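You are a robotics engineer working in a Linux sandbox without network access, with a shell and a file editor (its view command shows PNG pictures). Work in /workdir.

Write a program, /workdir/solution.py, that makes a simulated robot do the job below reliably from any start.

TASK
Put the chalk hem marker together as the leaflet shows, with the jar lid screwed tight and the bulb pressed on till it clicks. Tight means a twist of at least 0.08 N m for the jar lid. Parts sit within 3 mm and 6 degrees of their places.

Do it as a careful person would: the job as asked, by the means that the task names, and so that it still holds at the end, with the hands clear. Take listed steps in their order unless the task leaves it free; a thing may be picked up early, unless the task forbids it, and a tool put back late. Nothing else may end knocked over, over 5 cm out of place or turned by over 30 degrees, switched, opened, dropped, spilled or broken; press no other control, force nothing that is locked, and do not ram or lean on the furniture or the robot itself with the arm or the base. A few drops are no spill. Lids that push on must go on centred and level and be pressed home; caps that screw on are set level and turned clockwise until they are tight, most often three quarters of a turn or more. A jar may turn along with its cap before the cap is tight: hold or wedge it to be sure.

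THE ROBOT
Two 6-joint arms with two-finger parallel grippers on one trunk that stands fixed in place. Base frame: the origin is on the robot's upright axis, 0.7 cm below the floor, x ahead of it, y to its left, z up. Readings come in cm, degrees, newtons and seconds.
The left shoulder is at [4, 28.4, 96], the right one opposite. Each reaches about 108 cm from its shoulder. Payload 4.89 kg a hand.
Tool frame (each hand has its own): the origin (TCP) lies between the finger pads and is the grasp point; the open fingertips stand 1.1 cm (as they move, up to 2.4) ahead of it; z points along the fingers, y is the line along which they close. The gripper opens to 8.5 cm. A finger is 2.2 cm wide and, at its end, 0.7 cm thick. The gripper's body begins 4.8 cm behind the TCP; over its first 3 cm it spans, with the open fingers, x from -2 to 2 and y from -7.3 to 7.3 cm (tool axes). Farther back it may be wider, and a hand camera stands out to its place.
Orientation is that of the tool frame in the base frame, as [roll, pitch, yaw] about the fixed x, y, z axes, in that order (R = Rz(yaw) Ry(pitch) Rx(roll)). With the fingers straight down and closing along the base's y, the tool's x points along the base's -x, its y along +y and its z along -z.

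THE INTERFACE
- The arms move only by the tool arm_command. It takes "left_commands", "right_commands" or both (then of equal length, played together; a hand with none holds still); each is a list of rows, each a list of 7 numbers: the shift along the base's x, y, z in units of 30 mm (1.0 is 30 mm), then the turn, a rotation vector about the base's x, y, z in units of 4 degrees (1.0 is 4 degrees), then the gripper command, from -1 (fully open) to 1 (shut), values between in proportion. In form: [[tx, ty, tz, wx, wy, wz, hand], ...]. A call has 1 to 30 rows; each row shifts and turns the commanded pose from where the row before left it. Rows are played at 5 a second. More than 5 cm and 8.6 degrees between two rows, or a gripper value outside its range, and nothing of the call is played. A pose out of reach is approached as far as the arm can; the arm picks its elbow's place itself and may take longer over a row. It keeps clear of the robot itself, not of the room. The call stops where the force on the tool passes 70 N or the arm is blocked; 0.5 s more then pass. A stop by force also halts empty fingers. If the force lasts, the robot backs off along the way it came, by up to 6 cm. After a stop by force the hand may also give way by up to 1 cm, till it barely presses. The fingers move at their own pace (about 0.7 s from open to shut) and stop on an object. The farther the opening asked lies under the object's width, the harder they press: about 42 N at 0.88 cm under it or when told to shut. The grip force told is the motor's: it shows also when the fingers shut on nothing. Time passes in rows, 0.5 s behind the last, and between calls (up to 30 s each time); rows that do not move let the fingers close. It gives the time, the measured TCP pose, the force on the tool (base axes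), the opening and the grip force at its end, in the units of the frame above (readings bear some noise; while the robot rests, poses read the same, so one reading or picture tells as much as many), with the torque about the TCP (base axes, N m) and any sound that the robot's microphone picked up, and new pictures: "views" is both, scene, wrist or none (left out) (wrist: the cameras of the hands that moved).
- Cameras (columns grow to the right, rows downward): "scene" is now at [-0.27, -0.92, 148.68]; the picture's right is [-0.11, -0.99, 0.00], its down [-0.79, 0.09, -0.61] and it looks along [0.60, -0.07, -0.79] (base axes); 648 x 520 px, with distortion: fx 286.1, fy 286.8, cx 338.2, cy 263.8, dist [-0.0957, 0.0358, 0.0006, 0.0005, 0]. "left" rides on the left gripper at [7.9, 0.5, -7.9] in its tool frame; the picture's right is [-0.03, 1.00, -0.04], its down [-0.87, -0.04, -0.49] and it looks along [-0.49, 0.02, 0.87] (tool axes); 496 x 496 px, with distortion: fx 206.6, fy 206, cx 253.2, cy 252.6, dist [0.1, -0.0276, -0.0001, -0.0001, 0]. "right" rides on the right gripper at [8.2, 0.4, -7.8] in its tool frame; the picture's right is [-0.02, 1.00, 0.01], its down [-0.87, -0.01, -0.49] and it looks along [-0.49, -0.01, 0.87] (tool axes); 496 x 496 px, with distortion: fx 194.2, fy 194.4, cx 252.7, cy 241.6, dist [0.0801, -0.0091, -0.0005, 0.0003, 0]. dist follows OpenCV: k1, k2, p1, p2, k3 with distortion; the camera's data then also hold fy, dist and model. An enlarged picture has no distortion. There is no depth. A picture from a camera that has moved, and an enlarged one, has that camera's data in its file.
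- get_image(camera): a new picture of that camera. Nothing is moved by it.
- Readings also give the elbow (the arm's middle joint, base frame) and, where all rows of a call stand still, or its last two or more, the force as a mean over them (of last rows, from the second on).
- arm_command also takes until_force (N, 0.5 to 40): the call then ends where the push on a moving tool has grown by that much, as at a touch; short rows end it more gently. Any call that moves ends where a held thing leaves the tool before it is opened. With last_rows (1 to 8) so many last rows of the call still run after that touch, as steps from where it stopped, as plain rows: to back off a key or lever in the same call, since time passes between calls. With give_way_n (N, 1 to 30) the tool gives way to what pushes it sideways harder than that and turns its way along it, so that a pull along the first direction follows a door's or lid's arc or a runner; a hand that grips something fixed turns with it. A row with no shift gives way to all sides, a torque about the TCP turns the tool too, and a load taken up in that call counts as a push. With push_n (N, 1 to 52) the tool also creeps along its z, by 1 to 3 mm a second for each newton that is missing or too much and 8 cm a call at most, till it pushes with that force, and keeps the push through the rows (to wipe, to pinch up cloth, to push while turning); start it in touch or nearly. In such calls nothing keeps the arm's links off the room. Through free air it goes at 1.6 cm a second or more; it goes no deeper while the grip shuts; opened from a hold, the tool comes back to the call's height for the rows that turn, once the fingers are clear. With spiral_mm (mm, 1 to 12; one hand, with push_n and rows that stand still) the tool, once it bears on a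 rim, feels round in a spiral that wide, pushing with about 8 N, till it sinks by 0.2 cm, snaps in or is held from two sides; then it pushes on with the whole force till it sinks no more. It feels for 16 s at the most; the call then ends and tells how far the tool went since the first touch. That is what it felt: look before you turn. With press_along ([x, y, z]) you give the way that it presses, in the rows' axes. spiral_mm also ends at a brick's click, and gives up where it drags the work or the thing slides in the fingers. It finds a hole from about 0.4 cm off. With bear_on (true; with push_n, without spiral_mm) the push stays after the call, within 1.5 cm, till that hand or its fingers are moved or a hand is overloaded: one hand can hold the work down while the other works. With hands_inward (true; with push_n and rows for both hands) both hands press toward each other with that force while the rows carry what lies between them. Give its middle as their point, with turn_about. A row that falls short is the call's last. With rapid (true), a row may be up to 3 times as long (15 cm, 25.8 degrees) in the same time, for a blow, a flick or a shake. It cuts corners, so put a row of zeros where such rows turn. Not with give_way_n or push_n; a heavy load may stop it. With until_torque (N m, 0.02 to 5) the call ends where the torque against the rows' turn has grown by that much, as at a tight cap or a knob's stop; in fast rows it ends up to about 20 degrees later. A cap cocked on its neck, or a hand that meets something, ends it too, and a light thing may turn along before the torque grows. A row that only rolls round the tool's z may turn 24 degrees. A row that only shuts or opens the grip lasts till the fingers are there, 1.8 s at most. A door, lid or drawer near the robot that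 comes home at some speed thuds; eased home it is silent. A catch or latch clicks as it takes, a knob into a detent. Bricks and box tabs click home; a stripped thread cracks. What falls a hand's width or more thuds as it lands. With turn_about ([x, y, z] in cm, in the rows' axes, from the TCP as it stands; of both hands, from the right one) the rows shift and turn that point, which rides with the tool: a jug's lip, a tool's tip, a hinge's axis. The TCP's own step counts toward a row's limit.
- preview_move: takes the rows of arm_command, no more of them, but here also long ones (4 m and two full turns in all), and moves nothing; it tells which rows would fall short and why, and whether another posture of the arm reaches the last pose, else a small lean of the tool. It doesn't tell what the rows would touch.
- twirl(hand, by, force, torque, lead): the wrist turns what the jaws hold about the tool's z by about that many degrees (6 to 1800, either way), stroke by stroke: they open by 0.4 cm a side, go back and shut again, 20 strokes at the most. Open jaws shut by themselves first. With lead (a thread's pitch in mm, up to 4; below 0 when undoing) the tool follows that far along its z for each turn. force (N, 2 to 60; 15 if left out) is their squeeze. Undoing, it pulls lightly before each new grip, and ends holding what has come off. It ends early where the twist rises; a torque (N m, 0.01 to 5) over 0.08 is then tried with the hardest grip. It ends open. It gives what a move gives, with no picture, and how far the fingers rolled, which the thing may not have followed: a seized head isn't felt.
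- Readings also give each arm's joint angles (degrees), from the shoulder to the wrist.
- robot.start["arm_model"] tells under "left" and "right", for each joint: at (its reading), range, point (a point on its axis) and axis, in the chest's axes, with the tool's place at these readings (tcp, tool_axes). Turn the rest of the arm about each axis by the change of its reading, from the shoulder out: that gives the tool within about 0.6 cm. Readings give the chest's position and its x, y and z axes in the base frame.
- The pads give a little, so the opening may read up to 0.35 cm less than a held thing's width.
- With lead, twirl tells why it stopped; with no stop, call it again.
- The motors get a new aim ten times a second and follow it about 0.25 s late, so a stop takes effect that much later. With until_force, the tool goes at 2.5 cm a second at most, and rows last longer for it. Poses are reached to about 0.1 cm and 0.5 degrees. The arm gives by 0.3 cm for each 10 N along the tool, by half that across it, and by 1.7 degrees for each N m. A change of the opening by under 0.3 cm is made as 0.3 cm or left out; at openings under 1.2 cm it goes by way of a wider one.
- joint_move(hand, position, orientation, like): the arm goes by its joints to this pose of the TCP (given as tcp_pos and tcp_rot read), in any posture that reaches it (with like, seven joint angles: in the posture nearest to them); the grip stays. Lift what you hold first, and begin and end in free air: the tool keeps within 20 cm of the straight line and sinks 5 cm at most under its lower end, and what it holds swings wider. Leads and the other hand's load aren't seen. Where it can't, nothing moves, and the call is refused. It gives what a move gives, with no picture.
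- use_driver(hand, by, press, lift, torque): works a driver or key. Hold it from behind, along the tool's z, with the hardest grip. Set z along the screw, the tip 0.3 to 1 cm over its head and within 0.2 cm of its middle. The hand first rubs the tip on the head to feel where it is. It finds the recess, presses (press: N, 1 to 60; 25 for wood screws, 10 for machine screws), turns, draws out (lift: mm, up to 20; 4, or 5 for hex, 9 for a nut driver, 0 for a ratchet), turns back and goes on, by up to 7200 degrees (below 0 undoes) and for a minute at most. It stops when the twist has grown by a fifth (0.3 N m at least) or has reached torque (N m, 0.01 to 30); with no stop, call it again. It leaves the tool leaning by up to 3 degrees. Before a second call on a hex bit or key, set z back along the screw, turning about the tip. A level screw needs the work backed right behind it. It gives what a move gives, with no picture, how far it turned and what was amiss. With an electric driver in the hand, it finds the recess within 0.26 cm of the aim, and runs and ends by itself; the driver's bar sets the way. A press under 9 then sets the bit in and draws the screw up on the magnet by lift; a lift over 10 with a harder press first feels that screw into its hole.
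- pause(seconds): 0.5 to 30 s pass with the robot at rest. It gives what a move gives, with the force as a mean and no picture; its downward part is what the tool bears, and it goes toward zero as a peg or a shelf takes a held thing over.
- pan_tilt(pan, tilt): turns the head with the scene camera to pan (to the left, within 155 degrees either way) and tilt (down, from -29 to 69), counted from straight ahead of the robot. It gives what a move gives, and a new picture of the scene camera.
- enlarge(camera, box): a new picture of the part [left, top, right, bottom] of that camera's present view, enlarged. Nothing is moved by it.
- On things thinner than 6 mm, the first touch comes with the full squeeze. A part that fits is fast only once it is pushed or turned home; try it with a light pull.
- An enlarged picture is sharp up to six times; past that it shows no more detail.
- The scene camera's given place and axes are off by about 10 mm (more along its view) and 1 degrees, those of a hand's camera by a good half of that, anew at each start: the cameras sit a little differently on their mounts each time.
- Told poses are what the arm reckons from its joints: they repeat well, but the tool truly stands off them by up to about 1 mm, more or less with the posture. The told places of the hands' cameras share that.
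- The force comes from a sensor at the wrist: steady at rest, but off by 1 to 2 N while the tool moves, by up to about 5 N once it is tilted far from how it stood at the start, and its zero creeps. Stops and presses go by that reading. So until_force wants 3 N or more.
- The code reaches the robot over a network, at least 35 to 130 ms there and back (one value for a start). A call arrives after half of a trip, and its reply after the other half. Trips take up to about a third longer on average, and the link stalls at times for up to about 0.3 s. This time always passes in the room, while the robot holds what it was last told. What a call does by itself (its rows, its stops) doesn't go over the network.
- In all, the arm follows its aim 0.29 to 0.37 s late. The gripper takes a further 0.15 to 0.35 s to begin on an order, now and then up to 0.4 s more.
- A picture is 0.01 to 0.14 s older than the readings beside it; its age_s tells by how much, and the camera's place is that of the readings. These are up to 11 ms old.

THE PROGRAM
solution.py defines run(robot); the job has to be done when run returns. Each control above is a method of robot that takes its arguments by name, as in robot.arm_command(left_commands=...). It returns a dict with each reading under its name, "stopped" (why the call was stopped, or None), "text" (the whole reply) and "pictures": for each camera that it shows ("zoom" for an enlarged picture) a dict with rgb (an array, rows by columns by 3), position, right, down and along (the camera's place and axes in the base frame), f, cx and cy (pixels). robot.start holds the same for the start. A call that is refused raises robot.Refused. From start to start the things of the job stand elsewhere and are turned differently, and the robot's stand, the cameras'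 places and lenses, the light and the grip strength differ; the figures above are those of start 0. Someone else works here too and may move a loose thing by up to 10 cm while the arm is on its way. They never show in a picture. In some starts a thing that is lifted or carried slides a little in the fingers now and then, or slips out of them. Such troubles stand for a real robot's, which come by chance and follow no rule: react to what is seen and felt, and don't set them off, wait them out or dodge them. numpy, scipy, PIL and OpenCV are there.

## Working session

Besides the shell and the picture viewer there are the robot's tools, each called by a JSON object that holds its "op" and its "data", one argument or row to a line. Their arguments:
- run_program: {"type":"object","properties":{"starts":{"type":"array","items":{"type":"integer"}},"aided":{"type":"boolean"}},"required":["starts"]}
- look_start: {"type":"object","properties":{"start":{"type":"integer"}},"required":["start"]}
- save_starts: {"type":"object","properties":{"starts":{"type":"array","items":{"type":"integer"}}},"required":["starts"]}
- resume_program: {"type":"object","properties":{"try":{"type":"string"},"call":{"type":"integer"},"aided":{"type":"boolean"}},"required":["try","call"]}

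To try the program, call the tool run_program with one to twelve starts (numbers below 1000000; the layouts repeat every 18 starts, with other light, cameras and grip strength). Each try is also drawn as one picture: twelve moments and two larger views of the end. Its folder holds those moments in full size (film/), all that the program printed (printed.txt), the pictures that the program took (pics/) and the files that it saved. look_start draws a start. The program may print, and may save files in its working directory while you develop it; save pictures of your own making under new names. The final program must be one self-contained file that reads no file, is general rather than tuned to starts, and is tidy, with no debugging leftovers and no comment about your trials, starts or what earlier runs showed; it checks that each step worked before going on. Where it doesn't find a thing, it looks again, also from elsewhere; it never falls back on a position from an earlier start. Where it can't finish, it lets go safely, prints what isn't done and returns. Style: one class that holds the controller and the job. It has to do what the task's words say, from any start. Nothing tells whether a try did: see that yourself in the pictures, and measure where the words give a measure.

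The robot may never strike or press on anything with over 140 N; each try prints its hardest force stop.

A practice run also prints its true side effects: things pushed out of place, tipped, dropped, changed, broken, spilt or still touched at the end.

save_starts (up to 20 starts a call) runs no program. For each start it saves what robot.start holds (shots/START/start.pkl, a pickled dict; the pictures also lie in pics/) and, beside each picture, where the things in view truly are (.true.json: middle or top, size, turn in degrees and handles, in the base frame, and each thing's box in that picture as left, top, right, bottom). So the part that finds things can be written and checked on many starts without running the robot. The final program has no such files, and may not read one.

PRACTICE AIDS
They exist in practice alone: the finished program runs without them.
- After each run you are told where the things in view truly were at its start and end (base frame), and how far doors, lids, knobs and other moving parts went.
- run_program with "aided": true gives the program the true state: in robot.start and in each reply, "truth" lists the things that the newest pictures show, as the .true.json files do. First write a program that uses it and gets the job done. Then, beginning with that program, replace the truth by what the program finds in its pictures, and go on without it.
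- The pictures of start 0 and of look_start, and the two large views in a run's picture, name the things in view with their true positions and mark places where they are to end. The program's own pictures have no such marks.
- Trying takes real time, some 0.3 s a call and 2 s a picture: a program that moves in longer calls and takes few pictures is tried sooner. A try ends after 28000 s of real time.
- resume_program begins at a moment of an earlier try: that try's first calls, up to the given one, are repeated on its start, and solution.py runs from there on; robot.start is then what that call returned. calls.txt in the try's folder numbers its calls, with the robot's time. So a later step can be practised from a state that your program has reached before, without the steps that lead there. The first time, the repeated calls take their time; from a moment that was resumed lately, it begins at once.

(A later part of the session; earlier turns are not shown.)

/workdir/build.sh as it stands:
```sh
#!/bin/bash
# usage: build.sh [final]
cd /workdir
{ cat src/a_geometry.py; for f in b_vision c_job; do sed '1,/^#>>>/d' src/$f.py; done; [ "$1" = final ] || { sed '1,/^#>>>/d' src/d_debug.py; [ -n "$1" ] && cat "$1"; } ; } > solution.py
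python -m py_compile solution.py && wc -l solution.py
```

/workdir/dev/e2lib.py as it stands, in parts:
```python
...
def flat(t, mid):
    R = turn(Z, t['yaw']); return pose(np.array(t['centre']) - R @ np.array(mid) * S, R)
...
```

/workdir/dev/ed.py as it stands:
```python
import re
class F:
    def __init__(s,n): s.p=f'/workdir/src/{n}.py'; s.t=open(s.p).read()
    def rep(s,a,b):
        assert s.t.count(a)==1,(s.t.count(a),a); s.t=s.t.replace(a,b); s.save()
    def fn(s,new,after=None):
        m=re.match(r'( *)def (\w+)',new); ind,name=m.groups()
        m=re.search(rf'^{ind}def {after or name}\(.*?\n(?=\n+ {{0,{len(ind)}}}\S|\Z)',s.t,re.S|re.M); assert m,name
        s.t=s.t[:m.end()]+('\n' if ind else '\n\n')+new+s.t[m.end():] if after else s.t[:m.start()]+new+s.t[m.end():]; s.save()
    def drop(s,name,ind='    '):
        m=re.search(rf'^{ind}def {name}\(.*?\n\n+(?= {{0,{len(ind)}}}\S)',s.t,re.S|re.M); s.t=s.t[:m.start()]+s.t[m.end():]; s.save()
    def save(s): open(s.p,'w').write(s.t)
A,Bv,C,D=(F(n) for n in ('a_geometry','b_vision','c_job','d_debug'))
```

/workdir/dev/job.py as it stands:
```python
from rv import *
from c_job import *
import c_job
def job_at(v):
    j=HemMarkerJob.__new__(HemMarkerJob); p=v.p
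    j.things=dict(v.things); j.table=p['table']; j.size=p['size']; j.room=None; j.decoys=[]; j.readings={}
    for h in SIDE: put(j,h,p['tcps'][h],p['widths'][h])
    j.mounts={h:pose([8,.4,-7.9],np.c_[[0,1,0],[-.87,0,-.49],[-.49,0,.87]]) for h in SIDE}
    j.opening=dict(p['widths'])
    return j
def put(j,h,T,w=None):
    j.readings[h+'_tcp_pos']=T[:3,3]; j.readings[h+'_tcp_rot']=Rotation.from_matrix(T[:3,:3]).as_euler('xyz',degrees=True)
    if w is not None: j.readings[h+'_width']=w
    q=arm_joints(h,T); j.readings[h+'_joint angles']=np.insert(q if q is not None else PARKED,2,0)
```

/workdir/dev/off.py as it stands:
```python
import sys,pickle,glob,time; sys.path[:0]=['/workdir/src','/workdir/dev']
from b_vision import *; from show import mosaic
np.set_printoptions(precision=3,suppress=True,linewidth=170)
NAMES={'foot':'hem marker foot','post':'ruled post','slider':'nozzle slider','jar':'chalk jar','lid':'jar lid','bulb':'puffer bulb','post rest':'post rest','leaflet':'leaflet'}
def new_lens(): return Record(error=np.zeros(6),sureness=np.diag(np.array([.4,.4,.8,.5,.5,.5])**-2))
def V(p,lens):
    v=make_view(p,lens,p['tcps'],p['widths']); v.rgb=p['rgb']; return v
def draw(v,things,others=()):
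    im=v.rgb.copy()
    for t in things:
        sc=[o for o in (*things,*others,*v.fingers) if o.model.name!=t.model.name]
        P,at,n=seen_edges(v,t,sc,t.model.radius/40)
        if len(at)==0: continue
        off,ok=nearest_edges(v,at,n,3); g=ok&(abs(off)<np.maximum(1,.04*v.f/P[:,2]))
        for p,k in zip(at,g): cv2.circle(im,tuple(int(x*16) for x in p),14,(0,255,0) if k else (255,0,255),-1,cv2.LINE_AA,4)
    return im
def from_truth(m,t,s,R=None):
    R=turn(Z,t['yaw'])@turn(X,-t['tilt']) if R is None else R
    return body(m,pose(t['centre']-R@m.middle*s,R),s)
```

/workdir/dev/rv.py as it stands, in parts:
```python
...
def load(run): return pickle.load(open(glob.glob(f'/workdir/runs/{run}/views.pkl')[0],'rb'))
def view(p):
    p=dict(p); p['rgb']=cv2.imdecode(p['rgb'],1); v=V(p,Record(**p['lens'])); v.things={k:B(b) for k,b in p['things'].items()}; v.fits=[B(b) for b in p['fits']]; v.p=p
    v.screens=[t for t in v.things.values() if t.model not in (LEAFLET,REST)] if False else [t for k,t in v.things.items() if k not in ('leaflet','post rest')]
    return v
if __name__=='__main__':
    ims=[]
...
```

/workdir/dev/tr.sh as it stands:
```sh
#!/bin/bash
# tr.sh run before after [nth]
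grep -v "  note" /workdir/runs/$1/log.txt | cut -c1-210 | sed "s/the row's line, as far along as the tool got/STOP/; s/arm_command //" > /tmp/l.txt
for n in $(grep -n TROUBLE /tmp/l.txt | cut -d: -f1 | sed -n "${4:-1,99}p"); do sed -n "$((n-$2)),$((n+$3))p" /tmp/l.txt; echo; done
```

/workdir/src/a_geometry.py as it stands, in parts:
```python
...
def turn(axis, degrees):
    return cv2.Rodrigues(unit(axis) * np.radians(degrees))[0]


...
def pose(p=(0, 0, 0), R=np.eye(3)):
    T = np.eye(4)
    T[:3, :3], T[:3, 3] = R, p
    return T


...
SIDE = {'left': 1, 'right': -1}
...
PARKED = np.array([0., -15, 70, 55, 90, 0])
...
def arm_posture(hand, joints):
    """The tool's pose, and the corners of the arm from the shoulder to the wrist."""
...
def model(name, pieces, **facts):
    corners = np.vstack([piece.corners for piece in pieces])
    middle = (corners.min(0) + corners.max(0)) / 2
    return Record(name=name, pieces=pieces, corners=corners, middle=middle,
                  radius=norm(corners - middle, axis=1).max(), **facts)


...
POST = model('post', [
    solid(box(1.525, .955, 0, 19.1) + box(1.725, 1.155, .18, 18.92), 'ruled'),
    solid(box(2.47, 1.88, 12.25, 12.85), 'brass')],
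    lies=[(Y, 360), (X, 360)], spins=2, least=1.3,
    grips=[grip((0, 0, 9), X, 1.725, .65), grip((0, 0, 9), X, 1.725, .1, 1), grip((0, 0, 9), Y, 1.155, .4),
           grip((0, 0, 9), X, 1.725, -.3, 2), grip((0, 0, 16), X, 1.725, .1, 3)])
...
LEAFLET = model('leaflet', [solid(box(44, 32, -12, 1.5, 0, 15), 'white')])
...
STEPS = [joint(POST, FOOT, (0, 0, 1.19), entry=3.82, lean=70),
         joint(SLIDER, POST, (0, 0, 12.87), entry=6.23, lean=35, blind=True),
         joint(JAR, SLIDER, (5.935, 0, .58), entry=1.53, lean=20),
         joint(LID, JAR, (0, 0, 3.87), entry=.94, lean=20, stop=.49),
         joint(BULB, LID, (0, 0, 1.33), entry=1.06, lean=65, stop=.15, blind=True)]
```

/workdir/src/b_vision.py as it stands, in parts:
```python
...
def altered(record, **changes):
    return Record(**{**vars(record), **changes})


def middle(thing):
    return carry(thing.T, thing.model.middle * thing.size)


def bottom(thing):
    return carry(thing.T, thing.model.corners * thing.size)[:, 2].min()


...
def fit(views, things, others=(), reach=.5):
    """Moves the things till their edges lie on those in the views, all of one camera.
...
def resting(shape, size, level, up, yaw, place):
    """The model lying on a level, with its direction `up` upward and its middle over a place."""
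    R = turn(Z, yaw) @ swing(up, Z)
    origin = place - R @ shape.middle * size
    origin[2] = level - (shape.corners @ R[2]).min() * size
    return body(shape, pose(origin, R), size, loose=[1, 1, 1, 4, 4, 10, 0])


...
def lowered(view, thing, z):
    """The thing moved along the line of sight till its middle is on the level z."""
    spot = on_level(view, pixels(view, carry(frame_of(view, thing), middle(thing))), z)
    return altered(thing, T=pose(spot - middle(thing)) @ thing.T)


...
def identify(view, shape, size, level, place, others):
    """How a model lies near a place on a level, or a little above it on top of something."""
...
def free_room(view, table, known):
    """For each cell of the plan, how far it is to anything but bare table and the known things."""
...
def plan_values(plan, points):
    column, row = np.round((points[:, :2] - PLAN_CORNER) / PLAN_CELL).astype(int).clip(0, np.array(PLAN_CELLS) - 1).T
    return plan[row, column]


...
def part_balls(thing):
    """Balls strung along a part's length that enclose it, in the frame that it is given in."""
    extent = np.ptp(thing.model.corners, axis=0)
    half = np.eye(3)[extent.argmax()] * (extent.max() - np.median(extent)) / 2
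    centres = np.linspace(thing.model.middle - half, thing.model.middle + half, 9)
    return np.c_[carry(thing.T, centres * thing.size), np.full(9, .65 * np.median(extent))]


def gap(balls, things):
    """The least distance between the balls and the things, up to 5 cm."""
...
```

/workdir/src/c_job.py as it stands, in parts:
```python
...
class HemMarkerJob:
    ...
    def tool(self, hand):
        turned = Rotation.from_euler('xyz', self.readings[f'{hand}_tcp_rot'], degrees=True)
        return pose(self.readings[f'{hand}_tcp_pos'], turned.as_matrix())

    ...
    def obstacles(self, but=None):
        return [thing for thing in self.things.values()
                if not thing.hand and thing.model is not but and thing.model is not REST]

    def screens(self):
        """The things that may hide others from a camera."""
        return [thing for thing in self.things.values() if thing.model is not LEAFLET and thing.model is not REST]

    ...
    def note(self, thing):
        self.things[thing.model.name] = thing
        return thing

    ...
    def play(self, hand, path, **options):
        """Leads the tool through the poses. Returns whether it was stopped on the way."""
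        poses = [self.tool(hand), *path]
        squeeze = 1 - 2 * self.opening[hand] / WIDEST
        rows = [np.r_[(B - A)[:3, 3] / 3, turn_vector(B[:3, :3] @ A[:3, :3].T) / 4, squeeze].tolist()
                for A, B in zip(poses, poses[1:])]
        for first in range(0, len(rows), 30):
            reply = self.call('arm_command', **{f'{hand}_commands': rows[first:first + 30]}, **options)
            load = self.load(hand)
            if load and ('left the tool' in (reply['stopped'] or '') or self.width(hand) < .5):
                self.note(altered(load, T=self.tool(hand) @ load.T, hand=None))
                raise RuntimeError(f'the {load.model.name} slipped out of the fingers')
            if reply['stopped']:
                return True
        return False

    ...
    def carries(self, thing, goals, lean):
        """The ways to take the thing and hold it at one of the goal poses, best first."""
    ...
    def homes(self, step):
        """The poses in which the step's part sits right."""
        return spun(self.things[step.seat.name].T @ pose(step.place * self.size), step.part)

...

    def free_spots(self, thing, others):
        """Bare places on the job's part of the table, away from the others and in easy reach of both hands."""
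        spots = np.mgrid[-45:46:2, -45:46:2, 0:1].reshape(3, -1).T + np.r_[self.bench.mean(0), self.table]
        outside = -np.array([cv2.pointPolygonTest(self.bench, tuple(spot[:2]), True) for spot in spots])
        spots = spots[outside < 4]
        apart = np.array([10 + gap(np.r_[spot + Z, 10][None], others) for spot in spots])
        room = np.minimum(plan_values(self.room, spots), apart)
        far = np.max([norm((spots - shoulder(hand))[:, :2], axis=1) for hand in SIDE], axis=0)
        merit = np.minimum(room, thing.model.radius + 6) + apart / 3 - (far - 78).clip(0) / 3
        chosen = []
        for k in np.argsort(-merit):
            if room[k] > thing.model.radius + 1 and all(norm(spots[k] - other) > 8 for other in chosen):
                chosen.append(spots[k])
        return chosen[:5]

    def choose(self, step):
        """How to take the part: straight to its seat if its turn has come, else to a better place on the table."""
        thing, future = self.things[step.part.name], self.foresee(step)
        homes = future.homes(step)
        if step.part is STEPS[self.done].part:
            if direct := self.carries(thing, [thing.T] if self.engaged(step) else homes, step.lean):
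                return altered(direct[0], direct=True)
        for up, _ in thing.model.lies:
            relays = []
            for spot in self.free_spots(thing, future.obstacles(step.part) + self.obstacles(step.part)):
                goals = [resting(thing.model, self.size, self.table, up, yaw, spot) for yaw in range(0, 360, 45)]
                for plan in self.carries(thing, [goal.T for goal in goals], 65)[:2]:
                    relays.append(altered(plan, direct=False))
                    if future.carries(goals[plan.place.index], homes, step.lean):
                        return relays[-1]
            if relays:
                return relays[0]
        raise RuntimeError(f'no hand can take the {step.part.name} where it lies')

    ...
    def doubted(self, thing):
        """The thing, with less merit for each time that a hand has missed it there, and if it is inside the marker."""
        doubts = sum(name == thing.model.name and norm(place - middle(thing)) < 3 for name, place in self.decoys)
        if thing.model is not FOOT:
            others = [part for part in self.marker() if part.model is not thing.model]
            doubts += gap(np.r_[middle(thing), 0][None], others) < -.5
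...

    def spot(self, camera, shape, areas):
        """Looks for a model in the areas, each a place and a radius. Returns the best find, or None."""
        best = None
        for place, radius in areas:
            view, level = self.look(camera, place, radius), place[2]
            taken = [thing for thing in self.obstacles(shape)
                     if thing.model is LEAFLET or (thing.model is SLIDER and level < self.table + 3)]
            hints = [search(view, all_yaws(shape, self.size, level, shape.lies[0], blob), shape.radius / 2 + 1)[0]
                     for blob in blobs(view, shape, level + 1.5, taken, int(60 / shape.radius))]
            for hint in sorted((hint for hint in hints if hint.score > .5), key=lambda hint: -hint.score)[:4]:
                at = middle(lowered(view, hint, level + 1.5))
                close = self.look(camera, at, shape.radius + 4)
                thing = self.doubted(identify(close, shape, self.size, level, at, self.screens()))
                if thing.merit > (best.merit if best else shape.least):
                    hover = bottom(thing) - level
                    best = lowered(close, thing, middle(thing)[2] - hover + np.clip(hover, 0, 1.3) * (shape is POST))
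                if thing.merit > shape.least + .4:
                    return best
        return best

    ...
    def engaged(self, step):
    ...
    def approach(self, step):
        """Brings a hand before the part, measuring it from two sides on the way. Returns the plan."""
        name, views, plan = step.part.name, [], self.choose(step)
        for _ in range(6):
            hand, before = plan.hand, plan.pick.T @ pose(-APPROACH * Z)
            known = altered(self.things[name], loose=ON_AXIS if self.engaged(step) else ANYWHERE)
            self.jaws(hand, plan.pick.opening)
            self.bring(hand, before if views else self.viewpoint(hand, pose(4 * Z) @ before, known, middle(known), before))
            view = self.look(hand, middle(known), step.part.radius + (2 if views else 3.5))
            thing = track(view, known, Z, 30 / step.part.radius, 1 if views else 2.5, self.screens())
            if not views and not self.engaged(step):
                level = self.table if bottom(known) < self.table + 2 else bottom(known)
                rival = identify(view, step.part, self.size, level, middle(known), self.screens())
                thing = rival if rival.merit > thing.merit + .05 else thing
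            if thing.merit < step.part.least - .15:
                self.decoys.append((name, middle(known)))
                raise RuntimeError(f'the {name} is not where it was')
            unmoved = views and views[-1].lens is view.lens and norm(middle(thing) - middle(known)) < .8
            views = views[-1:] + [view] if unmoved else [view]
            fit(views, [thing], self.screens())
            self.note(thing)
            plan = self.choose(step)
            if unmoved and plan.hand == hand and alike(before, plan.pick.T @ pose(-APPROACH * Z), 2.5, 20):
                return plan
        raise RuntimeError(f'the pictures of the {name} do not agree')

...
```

```bash
cd /workdir/dev && python - <<'EOF'
from ed import *
Bv.fn('''def settled(view, thing, table):
    """A loose part as it can really lie: not below the table, and the post, whose roll hardly shows, flat."""
    if thing.model is POST and abs(thing.T[2, 2]) < .5:
        roll = np.degrees(np.arctan2(thing.T[2, 1], thing.T[2, 0]))
        thing = altered(thing, T=thing.T @ pose(R=turn(Z, (roll + 45) % 90 - 45)))
    return lowered(view, thing, middle(thing)[2] + max(0, table - bottom(thing)))
''', after='lowered')
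C.rep('''                thing = self.doubted(identify(close, shape, self.size, level, at, self.screens()))
                if thing.merit > (best.merit if best else shape.least):
                    hover = bottom(thing) - level
                    best = lowered(close, thing, middle(thing)[2] - hover + np.clip(hover, 0, 1.3) * (shape is POST))
''','''                thing = self.doubted(identify(close, shape, self.size, level, at, self.screens()))
                if thing.merit > (best.merit if best else shape.least):
                    thing = settled(close, thing, level)
                    hover = max(0, bottom(thing) - level - 1.3 * (shape is POST))
                    best = lowered(close, thing, middle(thing)[2] - hover)
''')
C.rep('''            fit(views, [thing], self.screens())
            self.note(thing)
''','''            fit(views, [thing], self.screens())
            self.note(settled(view, thing, self.table))
''')
C.rep('''                self.note(altered(load, T=self.tool(hand) @ load.T, hand=None))
                raise RuntimeError(f'the {load.model.name} slipped out of the fingers')
''','''                lost = self.note(altered(load, T=self.tool(hand) @ load.T, hand=None))
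                if not self.engaged(STEPS[self.done]):
                    lost.T = pose((self.table - bottom(lost)) * Z) @ lost.T
                raise RuntimeError(f'the {load.model.name} slipped out of the fingers')
''')
C.rep('''            if room[k] > thing.model.radius + 1 and all(''','''            if room[k] > min(thing.model.radius, 4) + 1 and all(''')
C.fn('''    def fits_on_table(self, thing, others):
        balls = part_balls(thing)
        return gap(balls, others) > 2 and (plan_values(self.room, balls) > balls[:, 3] + 1).all()
''', after='free_spots')
C.rep('''        for up, _ in thing.model.lies:
            relays = []
            for spot in self.free_spots(thing, future.obstacles(step.part) + self.obstacles(step.part)):
                goals = [resting(thing.model, self.size, self.table, up, yaw, spot) for yaw in range(0, 360, 45)]
''','''        others = future.obstacles(step.part) + self.obstacles(step.part)
        for up, _ in thing.model.lies:
            relays = []
            for spot in self.free_spots(thing, others):
                goals = [resting(thing.model, self.size, self.table, up, yaw, spot) for yaw in range(0, 360, 45)]
                goals = [goal for goal in goals if self.fits_on_table(goal, others)]
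''')
EOF
cat rv.py; cat > t1.py <<'EOF'
from job import *
def full(run,k):
    L=load(run); v=view(L[k]); j=job_at(v); j.done=0; j.shifted=set()
    wide=[view(p) for p in L if p['cam']=='scene' and 'leaflet' in p['things'] and 'post' not in p['things'] and any(f['name']=='leaflet' for f in p['fits'])][-1]
    first=[p for p in L if 'bulb' in p['things']][0]; j0=job_at(view(first))
    j.room=free_room(wide,j.table,j0.obstacles(LEAFLET)); j.bench=cv2.convexHull(np.float32([middle(t)[:2] for t in j0.obstacles()]))[:,0]
    for h in SIDE: put(j,h,arm_posture(h,PARKED)[0])
    return j,v
if __name__=='__main__':
  for run,k in (('019_start117',42),('019_start131',26),('019_start135',46)):
    j,v=full(run,k); j.things['post']=settled(v,j.things['post'],j.table); t=j.things['post']
    print(run,middle(t),t.T[2,:3],bottom(t)-j.table)
    P=j.carries(t,j.homes(STEPS[0]),70); print([(p.hand,round(p.cost,1),p.grasp.cost) for p in P[:4]])
    t0=time.time(); p=j.choose(altered(STEPS[0],lean=1)); print('relay',p.direct,p.cost,p.place.T[:3,3],time.time()-t0)
EOF
python t1.py
```

```text
from off import *
MODELS={m.name:m for m in (FOOT,POST,SLIDER,JAR,LID,BULB,REST,LEAFLET)}
def B(b): return altered(body(MODELS[b['name']],b['T'],b['size'],b['hand'],b['loose']),match=b['match'],merit=b['merit'])
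def load(run): return pickle.load(open(glob.glob(f'/workdir/runs/{run}/views.pkl')[0],'rb'))
def view(p):
    p=dict(p); p['rgb']=cv2.imdecode(p['rgb'],1); v=V(p,Record(**p['lens'])); v.things={k:B(b) for k,b in p['things'].items()}; v.fits=[B(b) for b in p['fits']]; v.p=p
    v.screens=[t for t in v.things.values() if t.model not in (LEAFLET,REST)] if False else [t for k,t in v.things.items() if k not in ('leaflet','post rest')]
    return v
if __name__=='__main__':
    ims=[]
    for a in sys.argv[1:]:
        if '_' in a: L=load(a); continue
        v=view(L[int(a.rstrip('r'))]); F={f.model.name:f for f in v.fits}
        im=v.rgb.copy() if a.endswith('r') else draw(v,list(F.values()) or v.screens,v.screens); cv2.putText(im,a,(5,20),0,.7,(255,255,0),2); ims.append(cv2.resize(im,(480,480*im.shape[0]//im.shape[1])))
    mosaic(ims,min(4,len(ims)))
019_start117 [53.668 10.715 74.573] [ 0.    -1.    -0.001] 0.0
[('left', np.float64(10.9), 1.0), ('left', np.float64(10.9), 1.0), ('left', np.float64(12.4), 1.0), ('left', np.float64(12.4), 1.0)]
relay False 6.98884894909774 [ 74.633 -14.603  76.31 ] 1.6653337478637695
019_start131 [ 52.958 -19.908  75.625] [0.    0.999 0.049] 0.0
[('left', np.float64(5.6), 1.0), ('left', np.float64(5.6), 1.0), ('right', np.float64(5.7), 1.0), ('right', np.float64(5.7), 1.0)]
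relay False 1.697635764325726 [ 67.512 -55.997  77.26 ] 0.7149732112884521
019_start135 [53.698 10.321 74.625] [0.    1.    0.023] 0.0
[('left', np.float64(10.4), 2.0), ('left', np.float64(10.4), 2.0), ('left', np.float64(10.4), 1.0), ('left', np.float64(10.4), 1.0)]
relay False 5.960250884152717 [ 74.371 -14.872  76.492] 1.2715444564819336
```

```bash
cd /workdir && ./build.sh
```

```text
1697 solution.py
```

{"op": "run_program", "data": {
  "starts": [117,131,135,132,134,138,139,140],
  "aided": true
}}

```text
start 117: the program ran to its end; ended at 564 s after 244 calls; force stops 0; side effects: none; picture: runs/020_start117/film.png
truly, at the start (base frame, cm): hem marker foot middle [68.4, 2.4, 76.2], turned 114.0 degrees; ruled post middle [54.0, 10.2, 74.6], turned -58.0 degrees; nozzle slider middle [99.6, -8.7, 75.0], turned 82.0 degrees; chalk jar middle [64.2, -14.8, 76.1], turned -93.0 degrees; jar lid middle [80.8, 5.7, 74.9], turned -2.0 degrees; puffer bulb middle [85.9, -17.6, 75.5], turned -93.0 degrees; black crepe swatch middle [85.9, -37.4, 75.3], turned -40.0 degrees; post rest middle [54.8, 16.8, 74.5], turned -66.0 degrees; green satin swatch middle [94.9, -26.5, 75.3], turned -40.0 degrees; card rest middle [95.1, -32.8, 74.4], turned -40.0 degrees; grey wool swatch middle [93.6, -41.3, 75.3], turned -40.0 degrees; leaflet middle [93.0, 23.1, 86.2], turned -66.0 degrees; red satin swatch middle [102.6, -30.4, 75.3], turned -40.0 degrees
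truly, at the end (base frame, cm): hem marker foot middle [68.4, 2.4, 76.2], turned 114.0 degrees; ruled post middle [69.7, -0.4, 84.6], turned -66.0 degrees; nozzle slider middle [67.9, 3.7, 89.2], turned 114.0 degrees; chalk jar middle [67.2, 5.2, 90.6], turned -156.0 degrees; jar lid middle [67.2, 5.3, 93.3], turned 89.0 degrees; puffer bulb middle [67.1, 5.4, 96.4], turned -49.0 degrees
The post is on the foot.
The slider is on the post.
The jar is on the slider.
The lid is tight at 0.14 N m.
The lid is on the jar.
The bulb is on the lid.
t 563.5 views 71 calls 244 cpu 106

start 131: the program ran to its end; ended at 487 s after 203 calls; force stops 0; side effects: none; picture: runs/020_start131/film.png
truly, at the start (base frame, cm): hem marker foot middle [64.5, -34.6, 77.1], turned -88.0 degrees; ruled post middle [53.8, -20.8, 75.9], turned -80.0 degrees; nozzle slider middle [50.6, -55.8, 75.9], turned 63.0 degrees; chalk jar middle [57.2, -68.8, 77.0], turned -95.0 degrees; jar lid middle [51.1, -40.0, 75.8], turned -54.0 degrees; puffer bulb middle [48.0, -67.7, 76.4], turned 73.0 degrees; post rest middle [56.2, -21.7, 75.3], turned -53.0 degrees; black crepe swatch middle [46.0, -83.9, 76.3], turned -85.0 degrees
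truly, at the end (base frame, cm): hem marker foot middle [64.5, -34.6, 77.1], turned -88.0 degrees; ruled post middle [64.3, -31.5, 85.6], turned -88.0 degrees; nozzle slider middle [64.4, -36.1, 90.4], turned -88.0 degrees; chalk jar middle [64.5, -37.8, 91.8], turned 2.0 degrees; jar lid middle [64.5, -37.9, 94.5], turned 48.0 degrees; puffer bulb middle [64.5, -38.0, 97.7], turned -173.0 degrees
The post is on the foot.
The slider is on the post.
The jar is on the slider.
The lid is tight at 0.14 N m.
The lid is on the jar.
The bulb is on the lid.
t 487.1 views 59 calls 203 cpu 86

start 135: the program ran to its end; ended at 230 s after 103 calls; force stops 0; side effects: none; picture: runs/020_start135/film.png
truly, at the start (base frame, cm): hem marker foot middle [68.4, 2.4, 76.2], turned 114.0 degrees; ruled post middle [54.0, 10.2, 74.6], turned -58.0 degrees; nozzle slider middle [99.6, -8.7, 75.0], turned 82.0 degrees; chalk jar middle [64.2, -14.8, 76.1], turned -93.0 degrees; jar lid middle [80.8, 5.7, 74.9], turned -2.0 degrees; puffer bulb middle [85.9, -17.6, 75.5], turned -93.0 degrees; post rest middle [54.8, 16.8, 74.5], turned -66.0 degrees; black crepe swatch middle [85.9, -37.4, 75.3], turned -40.0 degrees
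truly, at the end (base frame, cm): hem marker foot middle [68.4, 2.4, 76.2], turned 114.0 degrees; ruled post middle [69.7, -0.5, 84.6], turned -66.0 degrees; nozzle slider middle [105.7, -8.4, 75.0], turned 73.0 degrees; chalk jar middle [64.2, -14.8, 76.1], turned -93.0 degrees; jar lid middle [80.8, 5.7, 74.9], turned -2.0 degrees; puffer bulb middle [85.9, -17.6, 75.5], turned -93.0 degrees
Trouble: the slider is not where it was.
The post is on the foot.
Trouble: no hand can take the slider where it lies.
Trouble: no hand can take the slider where it lies.
Trouble: no hand can take the slider where it lies.
Trouble: no hand can take the slider where it lies.
Not done: slider, jar, lid, bulb
t 203.9 views 59 calls 103 cpu 93

start 132: the program ran to its end; ended at 523 s after 208 calls; force stops 0; side effects: none; picture: runs/020_start132/film.png
truly, at the start (base frame, cm): hem marker foot middle [53.8, 12.7, 76.9], turned 13.0 degrees; ruled post middle [46.2, 27.1, 76.7], turned -37.0 degrees; nozzle slider middle [74.5, -12.2, 75.8], turned 103.0 degrees; chalk jar middle [78.4, 14.9, 76.9], turned -34.0 degrees; jar lid middle [81.5, -2.8, 75.7], turned 85.0 degrees; puffer bulb middle [70.6, 0.9, 76.3], turned -7.0 degrees; post rest middle [43.9, 25.8, 75.3], turned -59.0 degrees; leaflet middle [84.2, 35.5, 87.3], turned -60.0 degrees
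truly, at the end (base frame, cm): hem marker foot middle [53.8, 12.7, 76.9], turned 13.0 degrees; ruled post middle [50.9, 12.0, 85.2], turned -168.0 degrees; nozzle slider middle [55.2, 12.9, 89.7], turned 12.0 degrees; chalk jar middle [56.8, 13.2, 91.1], turned 12.0 degrees; jar lid middle [56.9, 13.2, 93.7], turned 177.0 degrees; puffer bulb middle [57.0, 13.3, 96.7], turned -71.0 degrees
The post is on the foot.
The slider is on the post.
The jar is on the slider.
The lid is tight at 0.15 N m.
The lid is on the jar.
The bulb is on the lid.
t 522.6 views 61 calls 208 cpu 90

start 134: the program ran to its end; ended at 518 s after 213 calls; force stops 0; side effects: none; picture: runs/020_start134/film.png
truly, at the start (base frame, cm): hem marker foot middle [46.2, 13.7, 76.8], turned 44.0 degrees; ruled post middle [39.8, 20.6, 76.5], turned -48.0 degrees; nozzle slider middle [58.5, -0.9, 75.6], turned -78.0 degrees; chalk jar middle [67.0, 8.9, 76.7], turned 157.0 degrees; jar lid middle [88.7, -9.1, 75.5], turned -62.0 degrees; puffer bulb middle [66.6, 22.0, 76.1], turned -142.0 degrees; black crepe swatch middle [75.6, -26.0, 76.0], turned -59.0 degrees; grey wool swatch middle [81.8, -32.6, 76.0], turned -59.0 degrees; leaflet middle [88.0, 26.9, 87.8], turned -38.0 degrees; green satin swatch middle [88.2, -18.5, 76.0], turned -59.0 degrees; card rest middle [86.3, -24.8, 75.0], turned -59.0 degrees; red satin swatch middle [94.5, -25.0, 76.0], turned -59.0 degrees
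truly, at the end (base frame, cm): hem marker foot middle [46.2, 13.7, 76.8], turned 44.0 degrees; ruled post middle [44.0, 11.5, 85.1], turned 44.0 degrees; nozzle slider middle [47.2, 14.6, 89.8], turned 44.0 degrees; chalk jar middle [48.4, 15.8, 91.2], turned 134.0 degrees; jar lid middle [48.5, 15.9, 93.9], turned -148.0 degrees; puffer bulb middle [48.6, 15.9, 97.0], turned -139.0 degrees
The post is on the foot.
The slider is on the post.
The jar is on the slider.
The lid is tight at 0.14 N m.
The lid is on the jar.
The bulb is on the lid.
t 517.5 views 67 calls 213 cpu 89

start 138: the program ran to its end; ended at 1118 s after 564 calls; force stops 0; side effects: none; picture: runs/020_start138/film.png
truly, at the start (base frame, cm): hem marker foot middle [48.4, -0.8, 75.7], turned 168.0 degrees; ruled post middle [52.1, 29.2, 75.3], turned -76.0 degrees; nozzle slider middle [62.1, 16.1, 74.5], turned 25.0 degrees; chalk jar middle [60.3, -16.3, 75.6], turned 138.0 degrees; jar lid middle [53.9, -15.8, 74.4], turned -121.0 degrees; puffer bulb middle [41.1, 20.5, 75.0], turned 61.0 degrees; green satin swatch middle [59.1, -34.2, 74.8], turned -107.0 degrees; card rest middle [53.4, -36.9, 74.0], turned -107.0 degrees; red satin swatch middle [58.5, -42.8, 74.8], turned -107.0 degrees; black crepe swatch middle [45.8, -30.3, 74.8], turned -107.0 degrees; grey wool swatch middle [45.2, -38.8, 74.8], turned -107.0 degrees; post rest middle [57.5, 30.1, 74.0], turned -74.0 degrees; leaflet middle [78.4, -57.2, 85.8], turned -96.0 degrees; leaflet middle [83.9, 5.6, 85.8], turned -102.0 degrees; swatch book back middle [45.3, -54.1, 75.3], turned -117.0 degrees
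truly, at the end (base frame, cm): hem marker foot middle [48.4, -0.8, 75.7], turned 168.0 degrees; ruled post middle [51.3, -1.4, 83.8], turned 168.0 degrees; nozzle slider middle [47.1, -0.4, 88.3], turned 168.0 degrees; chalk jar middle [45.5, 0.0, 89.6], turned 168.0 degrees; jar lid middle [45.4, 0.1, 92.2], turned -75.0 degrees; puffer bulb middle [45.3, 0.1, 95.2], turned -50.0 degrees
Trouble: the post slipped out of the fingers.
The post is on the foot.
The slider is on the post.
The jar is on the slider.
The lid is tight at 0.15 N m.
The lid is on the jar.
Trouble: the bulb does not go in.
Trouble: the bulb does not go in.
The bulb is on the lid.
t 1117.5 views 142 calls 564 cpu 172

start 139: the program ran to its end; ended at 606 s after 255 calls; force stops 0; side effects: none; picture: runs/020_start139/film.png
truly, at the start (base frame, cm): hem marker foot middle [34.1, 14.8, 77.0], turned 112.0 degrees; ruled post middle [51.9, 35.0, 76.6], turned -89.0 degrees; nozzle slider middle [56.4, 9.8, 75.8], turned 22.0 degrees; chalk jar middle [44.6, -13.0, 76.9], turned 56.0 degrees; jar lid middle [38.7, -15.8, 75.7], turned -70.0 degrees; puffer bulb middle [34.6, -8.7, 76.3], turned -96.0 degrees; green satin swatch middle [43.0, -32.8, 76.1], turned -94.0 degrees; post rest middle [53.8, 34.9, 75.2], turned -98.0 degrees; red satin swatch middle [44.3, -41.4, 76.1], turned -94.0 degrees; card rest middle [38.0, -36.7, 75.2], turned -94.0 degrees; leaflet middle [77.4, 5.2, 87.4], turned -86.0 degrees; black crepe swatch middle [28.9, -31.9, 76.1], turned -94.0 degrees; grey wool swatch middle [30.3, -40.5, 76.1], turned -94.0 degrees; leaflet middle [73.4, -54.0, 87.4], turned -77.0 degrees; swatch book back middle [42.6, -50.7, 76.7], turned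 -91.0 degrees
truly, at the end (base frame, cm): hem marker foot middle [34.1, 14.8, 77.0], turned 112.0 degrees; ruled post middle [35.2, 11.9, 85.6], turned 112.0 degrees; nozzle slider middle [33.4, 16.1, 90.3], turned 112.0 degrees; chalk jar middle [32.8, 17.7, 91.7], turned 112.0 degrees; jar lid middle [32.7, 17.8, 94.5], turned -68.0 degrees; puffer bulb middle [32.7, 17.9, 97.6], turned -112.0 degrees
Trouble: the post slipped out of the fingers.
Trouble: the pictures of the post do not agree.
The post is on the foot.
The slider is on the post.
The jar is on the slider.
The lid is tight at 0.16 N m.
The lid is on the jar.
The bulb is on the lid.
t 606.3 views 77 calls 255 cpu 115

start 140: the program ran to its end; ended at 524 s after 202 calls; force stops 0; side effects: none; picture: runs/020_start140/film.png
truly, at the start (base frame, cm): hem marker foot middle [60.0, 15.4, 75.7], turned 130.0 degrees; ruled post middle [44.9, 24.2, 75.1], turned -48.0 degrees; nozzle slider middle [71.5, -15.7, 74.6], turned -131.0 degrees; chalk jar middle [75.8, 3.1, 75.6], turned 141.0 degrees; jar lid middle [56.2, 0.9, 74.4], turned -92.0 degrees; puffer bulb middle [78.9, -19.2, 75.0], turned 173.0 degrees; leaflet middle [84.2, 30.3, 86.5], turned -44.0 degrees; post rest middle [45.2, 27.3, 74.0], turned -30.0 degrees; black crepe swatch middle [87.4, -26.8, 74.9], turned -41.0 degrees; grey wool swatch middle [95.3, -31.1, 74.9], turned -41.0 degrees; card rest middle [97.1, -22.3, 74.0], turned -41.0 degrees; green satin swatch middle [97.0, -15.7, 74.9], turned -41.0 degrees
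truly, at the end (base frame, cm): hem marker foot middle [60.0, 15.4, 75.7], turned 130.0 degrees; ruled post middle [62.0, 13.0, 84.2], turned -50.0 degrees; nozzle slider middle [59.0, 16.4, 88.8], turned 130.0 degrees; chalk jar middle [57.9, 17.7, 90.2], turned -140.0 degrees; jar lid middle [57.8, 17.7, 93.0], turned 119.0 degrees; puffer bulb middle [57.7, 17.8, 96.0], turned -82.0 degrees
The post is on the foot.
The slider is on the post.
The jar is on the slider.
The lid is tight at 0.14 N m.
The lid is on the jar.
The bulb is on the lid.
t 524.0 views 62 calls 202 cpu 95
```

```bash
cd /workdir && grep -v "  note" runs/020_start138/log.txt | sed "s/the row's line, as far along as the tool got/STOP/; s/arm_command //" > /tmp/l.txt; n=$(grep -n "take bulb" /tmp/l.txt | head -1 | cut -d: -f1); sed -n "$((n)),$((n+42))p" /tmp/l.txt | cut -c1-190 | sed 's/  */ /g'
```

```text
 503.7 #212 take bulb cpu 103
 503.7 #212 plan right direct cost 5.27 1.69 3.58 tcp [0.79 0. 3.87] x [ 0.5 0. -0.87] lean 16 59 open 5.58 0.5s
 516.1 #216 track v69 bulb merit 2.32 match 0.96 [41.06 20.47 75.02] up [0.97 0.01 0.25] err [-0.04 0.07 0.02] tilt 75.6/75 yaw 1.0/53.0
 516.1 #216 identify v69 bulb merit 2.32 match 0.96 [41.06 20.47 75.02] up [0.97 0. 0.25] err [-0.04 0.07 0.02] tilt 75.6/75 yaw 1.0/53.0
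 516.1 #216 plan right direct cost 2.57 0.93 3.14 tcp [0.79 0. 3.87] x [ 0.5 0. -0.87] lean 16 59 open 5.58 0.6s
 520.7 #219 track v70 bulb merit 2.32 match 0.96 [41.05 20.38 75.05] up [0.97 0.01 0.26] err [-0.05 -0.02 0.05] tilt 75.1/75 yaw 0.7/53.0
 520.7 #219 plan right direct cost 2.49 0.86 3.14 tcp [0.79 0. 3.87] x [ 0.5 0. -0.87] lean 15 59 open 5.58 0.5s
 526.1 #221 {'until_force': 6} [40.28 20.35 76.21] F [0.7, -0.6, 0.7] M [0.08, 0.13, 0.03] w 5.63 
 531.2 #224 line_up bulb cpu 106
 540.9 #227 best_fit v71 lid merit 1.98 match 0.94 [45.5 -0.23 92.31] up [-0.03 -0.01 1. ] err [ 0.1 -0.13 0.11] tilt 1.8/2 yaw 165.3/-77.0
 542.8 #229 best_fit v72 bulb merit 1.24 match 0.55 [0.42 0.02 1.18] up [-0.87 0. -0.5 ] err [ 0.03 -0.19 0.03] tilt 2.0/11 yaw -45.3/-28.0
 542.8 #229 track v72 bulb merit 1.21 match 0.49 [ 0.21 -0.12 1.41] up [-0.78 -0. -0.63] err [-0.08 0.13 0.09] tilt 7.5/11 yaw -45.1/-28.0
 542.8 #229 track v72 bulb merit 1.21 match 0.50 [ 0.2 -0.12 1.43] up [-0.78 -0.01 -0.62] err [-0.09 0.14 0.08] tilt 7.4/11 yaw -45.1/-28.0
 542.8 #229 track v72 bulb merit 1.16 match 0.44 [ 0.28 -0.12 1.3 ] up [-0.79 -0. -0.61] err [0.02 0.03 0.09] tilt 6.4/11 yaw -45.1/-28.0
 542.8 #229 track v72 bulb merit 1.13 match 0.45 [ 0.4 -0.32 1.47] up [-0.91 -0. -0.42] err [ 0.1 0.24 -0.1 ] tilt 6.9/11 yaw -45.4/-28.0
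 542.8 #229 enter bulb cpu 108
 548.3 #231 {'until_force': 5} STOP [45.87 -0.72 97.24] F [1.3, -0.7, 3.7] M [-0.07, 0.04, 0.07] w 3.87 above 1.00 aside 0.09 
 550.6 #232 {'push_n': 8} [45.86 -0.81 97.12] F [0.5, -0.5, 8.0] M [-0.09, 0.1, 0.09] w 3.87 above 0.88 aside 0.11 
 551.7 #233 has_slid cpu 108
 551.7 #234 best_fit v73 bulb merit 1.18 match 0.51 [ 0.39 -0.01 1.1 ] up [-0.87 0. -0.5 ] err [ 0.09 -0.15 0.16] tilt 1.6/11 yaw -45.3/-28.0
 551.7 #234 track v73 bulb merit 1.16 match 0.46 [ 0.5 -0.06 0.98] up [-0.89 -0. -0.45] err [ 0.24 -0.23 0.13] tilt 4.5/11 yaw -45.4/-28.0
 551.7 #234 track v73 bulb merit 1.19 match 0.50 [ 0.37 -0.06 1.14] up [-0.83 -0. -0.56] err [ 0.09 -0.08 0.16] tilt 3.6/11 yaw -45.2/-28.0
 551.7 #234 track v73 bulb merit 1.16 match 0.50 [ 0.36 -0.07 1.17] up [-0.75 -0. -0.66] err [ 0.08 -0.05 0.15] tilt 10.7/11 yaw -45.0/-28.0
 551.7 #234 track v73 bulb merit 1.16 match 0.48 [ 0.3 -0.27 1.53] up [-0.88 -0. -0.48] err [-0.01 0.32 0.02] tilt 2.7/11 yaw -45.3/-28.0
 557.4 #237 {'until_force': 5} STOP [46.07 -0.85 97.27] F [1.5, -0.7, 3.3] M [-0.06, 0.07, 0.1] w 3.87 above 1.02 aside 0.17 
 559.7 #238 {'push_n': 8} [46.02 -0.84 97.17] F [0.8, -0.3, 7.2] M [-0.03, 0.19, 0.15] w 3.87 above 0.92 aside 0.11 
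 560.8 #239 has_slid cpu 109
 560.8 #240 best_fit v74 bulb merit 1.16 match 0.48 [ 0.33 -0.02 1.22] up [-0.87 0. -0.5 ] err [-0.03 -0.1 0.15] tilt 1.9/11 yaw -45.3/-28.0
 560.8 #240 track v74 bulb merit 1.24 match 0.50 [ 0.25 -0.06 1.35] up [-0.8 -0. -0.6] err [-0.11 0.03 0.15] tilt 6.0/11 yaw -45.0/-28.0
 560.8 #240 track v74 bulb merit 1.24 match 0.52 [ 0.25 -0.06 1.36] up [-0.8 -0.01 -0.6 ] err [-0.12 0.04 0.14] tilt 5.9/11 yaw -45.1/-28.0
 560.8 #240 track v74 bulb merit 1.20 match 0.46 [ 0.51 -0.11 0.98] up [-0.94 -0. -0.34] err [ 0.24 -0.25 0.12] tilt 11.3/11 yaw -45.6/-28.0
 560.8 #240 track v74 bulb merit 1.17 match 0.47 [ 0.32 -0.27 1.49] up [-0.92 -0. -0.39] err [-0.02 0.25 0.02] tilt 8.5/11 yaw -45.5/-28.0
 566.3 #243 {'until_force': 5} STOP [45.79 -0.62 97.28] F [1.3, -0.5, 3.8] M [-0.14, -0.04, 0.08] w 3.87 above 1.03 aside 0.20 
 568.6 #244 {'push_n': 8} [45.79 -0.61 97.15] F [0.4, -0.2, 7.2] M [-0.09, 0.13, 0.13] w 3.87 above 0.90 aside 0.21 
 569.7 #245 has_slid cpu 110
 569.7 #246 best_fit v75 bulb merit 1.15 match 0.48 [ 0.37 -0.02 1.2 ] up [-0.87 0. -0.5 ] err [ 0.05 -0.09 0.15] tilt 1.8/11 yaw -45.3/-28.0
 569.7 #246 track v75 bulb merit 1.25 match 0.52 [ 0.3 -0.07 1.32] up [-0.8 -0. -0.6] err [-0.01 0.04 0.15] tilt 5.8/11 yaw -45.2/-28.0
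 569.7 #246 track v75 bulb merit 1.27 match 0.54 [ 0.29 -0.06 1.33] up [-0.8 -0. -0.6] err [-0.03 0.05 0.14] tilt 6.0/11 yaw -45.2/-28.0
 569.7 #246 track v75 bulb merit 1.27 match 0.54 [ 0.31 -0.06 1.3 ] up [-0.83 -0. -0.56] err [-0.01 0.02 0.15] tilt 3.0/11 yaw -45.2/-28.0
 569.7 #246 track v75 bulb merit 1.20 match 0.50 [ 0.33 -0.23 1.49] up [-0.87 -0. -0.49] err [0.01 0.25 0.04] tilt 2.4/11 yaw -45.3/-28.0
 575.5 #249 {'until_force': 5} STOP [45.77 -0.9 97.21] F [1.4, -0.6, 3.2] M [-0.05, 0.06, 0.09] w 3.87 above 0.96 aside 0.22 
 577.8 #250 {'push_n': 8} [45.74 -0.92 97.1 ] F [0.2, -0.4, 7.5] M [-0.06, 0.06, 0.08] w 3.84 above 0.86 aside 0.26 
 579.0 #251 has_slid cpu 111
```

```bash
cd /workdir && dev/tr.sh 020_start139 15 0 2 | cut -c1-175 | sed 's/  */ /g'
```

```text
 120.3 #61 take post cpu 53
 120.3 #61 plan left direct cost 6.45 2.34 3.12 tcp [ 0. -1.66 11.11] x [ 0. -0.71 -0.71] lean 43 45 open 3.41 0.3s
 138.3 #64 track v33 post merit 1.82 match 0.90 [51.15 38.82 75.45] up [-0.01 0.99 0.16] err [ 0.05 0.12 -0.05] tilt 80.9/81 yaw -15.0/165.0
 138.3 #64 identify v33 post merit 1.74 match 0.85 [51.15 38.93 75.51] up [-0.01 1. 0.1 ] err [0.05 0.23 0.01] tilt 84.5/81 yaw -13.6/165.0
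 138.3 #64 plan left direct cost 2.83 1.78 2.55 tcp [ 0. -1.27 10.72] x [ 0. -0.71 -0.71] lean 36 45 open 3.41 0.4s
 144.2 #67 track v34 post merit 2.00 match 0.94 [51.07 38.77 75.53] up [0.02 0.99 0.17] err [-0.03 0.07 0.03] tilt 80.4/81 yaw -14.5/165.0
 144.2 #67 plan left direct cost 2.57 1.59 2.47 tcp [ 0. -1.27 10.72] x [ 0. -0.71 -0.71] lean 35 45 open 3.41 0.5s
 147.3 #70 track v35 post merit 1.98 match 0.95 [51.07 38.73 75.51] up [0.06 0.99 0.16] err [-0.03 0.03 0.01] tilt 80.8/81 yaw -14.2/165.0
 147.3 #70 plan left direct cost 2.60 1.63 2.48 tcp [ 0. -1.27 10.72] x [ 0. -0.71 -0.71] lean 36 45 open 3.41 0.4s
 150.4 #73 track v36 post merit 1.93 match 0.93 [51.06 38.76 75.47] up [0.03 0.99 0.16] err [-0.04 0.06 -0.03] tilt 80.7/81 yaw -14.5/165.0
 150.4 #73 plan left direct cost 2.58 1.61 2.47 tcp [ 0. -1.27 10.72] x [ 0. -0.71 -0.71] lean 36 45 open 3.41 0.4s
 153.5 #76 track v37 post merit 1.97 match 0.94 [51.05 38.77 75.49] up [0.02 0.99 0.16] err [-0.05 0.07 -0.01] tilt 80.7/81 yaw -14.6/165.0
 153.5 #76 plan left direct cost 2.58 1.61 2.48 tcp [ 0. -1.27 10.72] x [ 0. -0.71 -0.71] lean 36 45 open 3.41 0.3s
 156.5 #79 track v38 post merit 1.97 match 0.94 [51.08 38.75 75.52] up [0.06 0.99 0.16] err [-0.02 0.05 0.02] tilt 80.7/81 yaw -14.2/165.0
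 156.5 #79 plan left direct cost 2.54 1.56 2.47 tcp [ 0. -1.27 10.72] x [ 0. -0.71 -0.71] lean 36 45 open 3.41 0.3s
 156.5 #79 TROUBLE the pictures of the post do not agree 3.39 8.53
```

```bash
cd /workdir && grep -n "best_fit v[0-9]* bulb\|take bulb\|TROUBLE\|INSPECT bulb\|snap\|line_up bulb" runs/020_start138/log.txt | awk 'NR<4 || /take|TROUBLE|INSPECT|snap|line_up/{print; p=1; next} p{print; p=0}' | cut -c1-170 | sed 's/  */ /g'; python dev/rv.py 020_start138 70 71 72 72r
```

```text
53: 111.6 #56 TROUBLE the post slipped out of the fingers 0.00 8.51
258: 503.7 #212 take bulb cpu 103
269: 531.2 #224 line_up bulb cpu 106
273: 542.8 #229 best_fit v72 bulb merit 1.24 match 0.55 [0.42 0.02 1.18] up [-0.87 0. -0.5 ] err [ 0.03 -0.19 0.03] tilt 2.0/11 yaw -45.3/-28.0
342: 610.2 #272 line_up bulb cpu 116
346: 613.4 #276 best_fit v82 bulb merit 1.16 match 0.51 [ 0.39 -0.02 1.05] up [-0.87 0. -0.5 ] err [ 0.12 -0.15 0.1 ] tilt 1.3/11 yaw -41.7/-24.0
415: 679.8 #319 line_up bulb cpu 125
419: 683.2 #323 best_fit v92 bulb merit 1.24 match 0.55 [ 0.34 -0.04 1.1 ] up [-0.87 0. -0.5 ] err [ 0.09 -0.11 0.12] tilt 1.8/12 yaw -50.1/-33.0
449: 704.0 #336 TROUBLE the bulb does not go in 4.77 3.84
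461: 735.2 #349 take bulb cpu 130
472: 762.9 #361 line_up bulb cpu 133
476: 774.8 #366 best_fit v102 bulb merit 1.34 match 0.63 [ 0.38 -0.01 1.3 ] up [-0.86 0. -0.5 ] err [-0.01 -0.08 0.1 ] tilt 2.0/9 yaw -45.8/-29.0
545: 840.7 #409 line_up bulb cpu 142
549: 844.3 #413 best_fit v112 bulb merit 1.48 match 0.70 [0.38 0. 1.29] up [-0.86 0. -0.5 ] err [-0.02 -0.14 0.07] tilt 1.7/10 yaw -52.8/-36.0
618: 910.7 #456 line_up bulb cpu 151
622: 914.1 #460 best_fit v122 bulb merit 1.26 match 0.51 [ 0.38 -0.03 1.25] up [-0.86 0. -0.5 ] err [ 0.08 -0.12 0.11] tilt 1.4/11 yaw -56.1/-39.0
691: 981.5 #503 TROUBLE the bulb does not go in 4.77 3.84
703:1011.5 #515 take bulb cpu 163
714:1043.5 #527 line_up bulb cpu 166
718:1059.2 #532 best_fit v137 bulb merit 1.45 match 0.58 [0.07 0.02 1.44] up [ 0.5 -0.01 -0.87] err [ 0.07 -0. 0.16] tilt 1.2/4 yaw 113.7/-50.0
749:1100.7 #556 arm_command {'push_n': 34} ['heard: snap'] [45.71 -0.36 96.27] F [-0.9, 1.0, 33.1] M [0.1, -0.1, 0.12] w 3.84 above -0.32 aside 0.35 
752:1109.8 #563 best_fit v141 bulb merit 2.12 match 0.91 [45.39 0.09 95.33] up [-0.02 -0.02 1. ] err [ 0.09 -0.01 0.13] tilt 1.6/2 yaw 113.4/-50.0
756:1109.8 #563 INSPECT bulb v141 aside 0.05 above 0.01 deg 0.28 match 0.93 err [0.07 0.01 0.13] tilt 1.7/2 yaw 158.4/-50.0
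```

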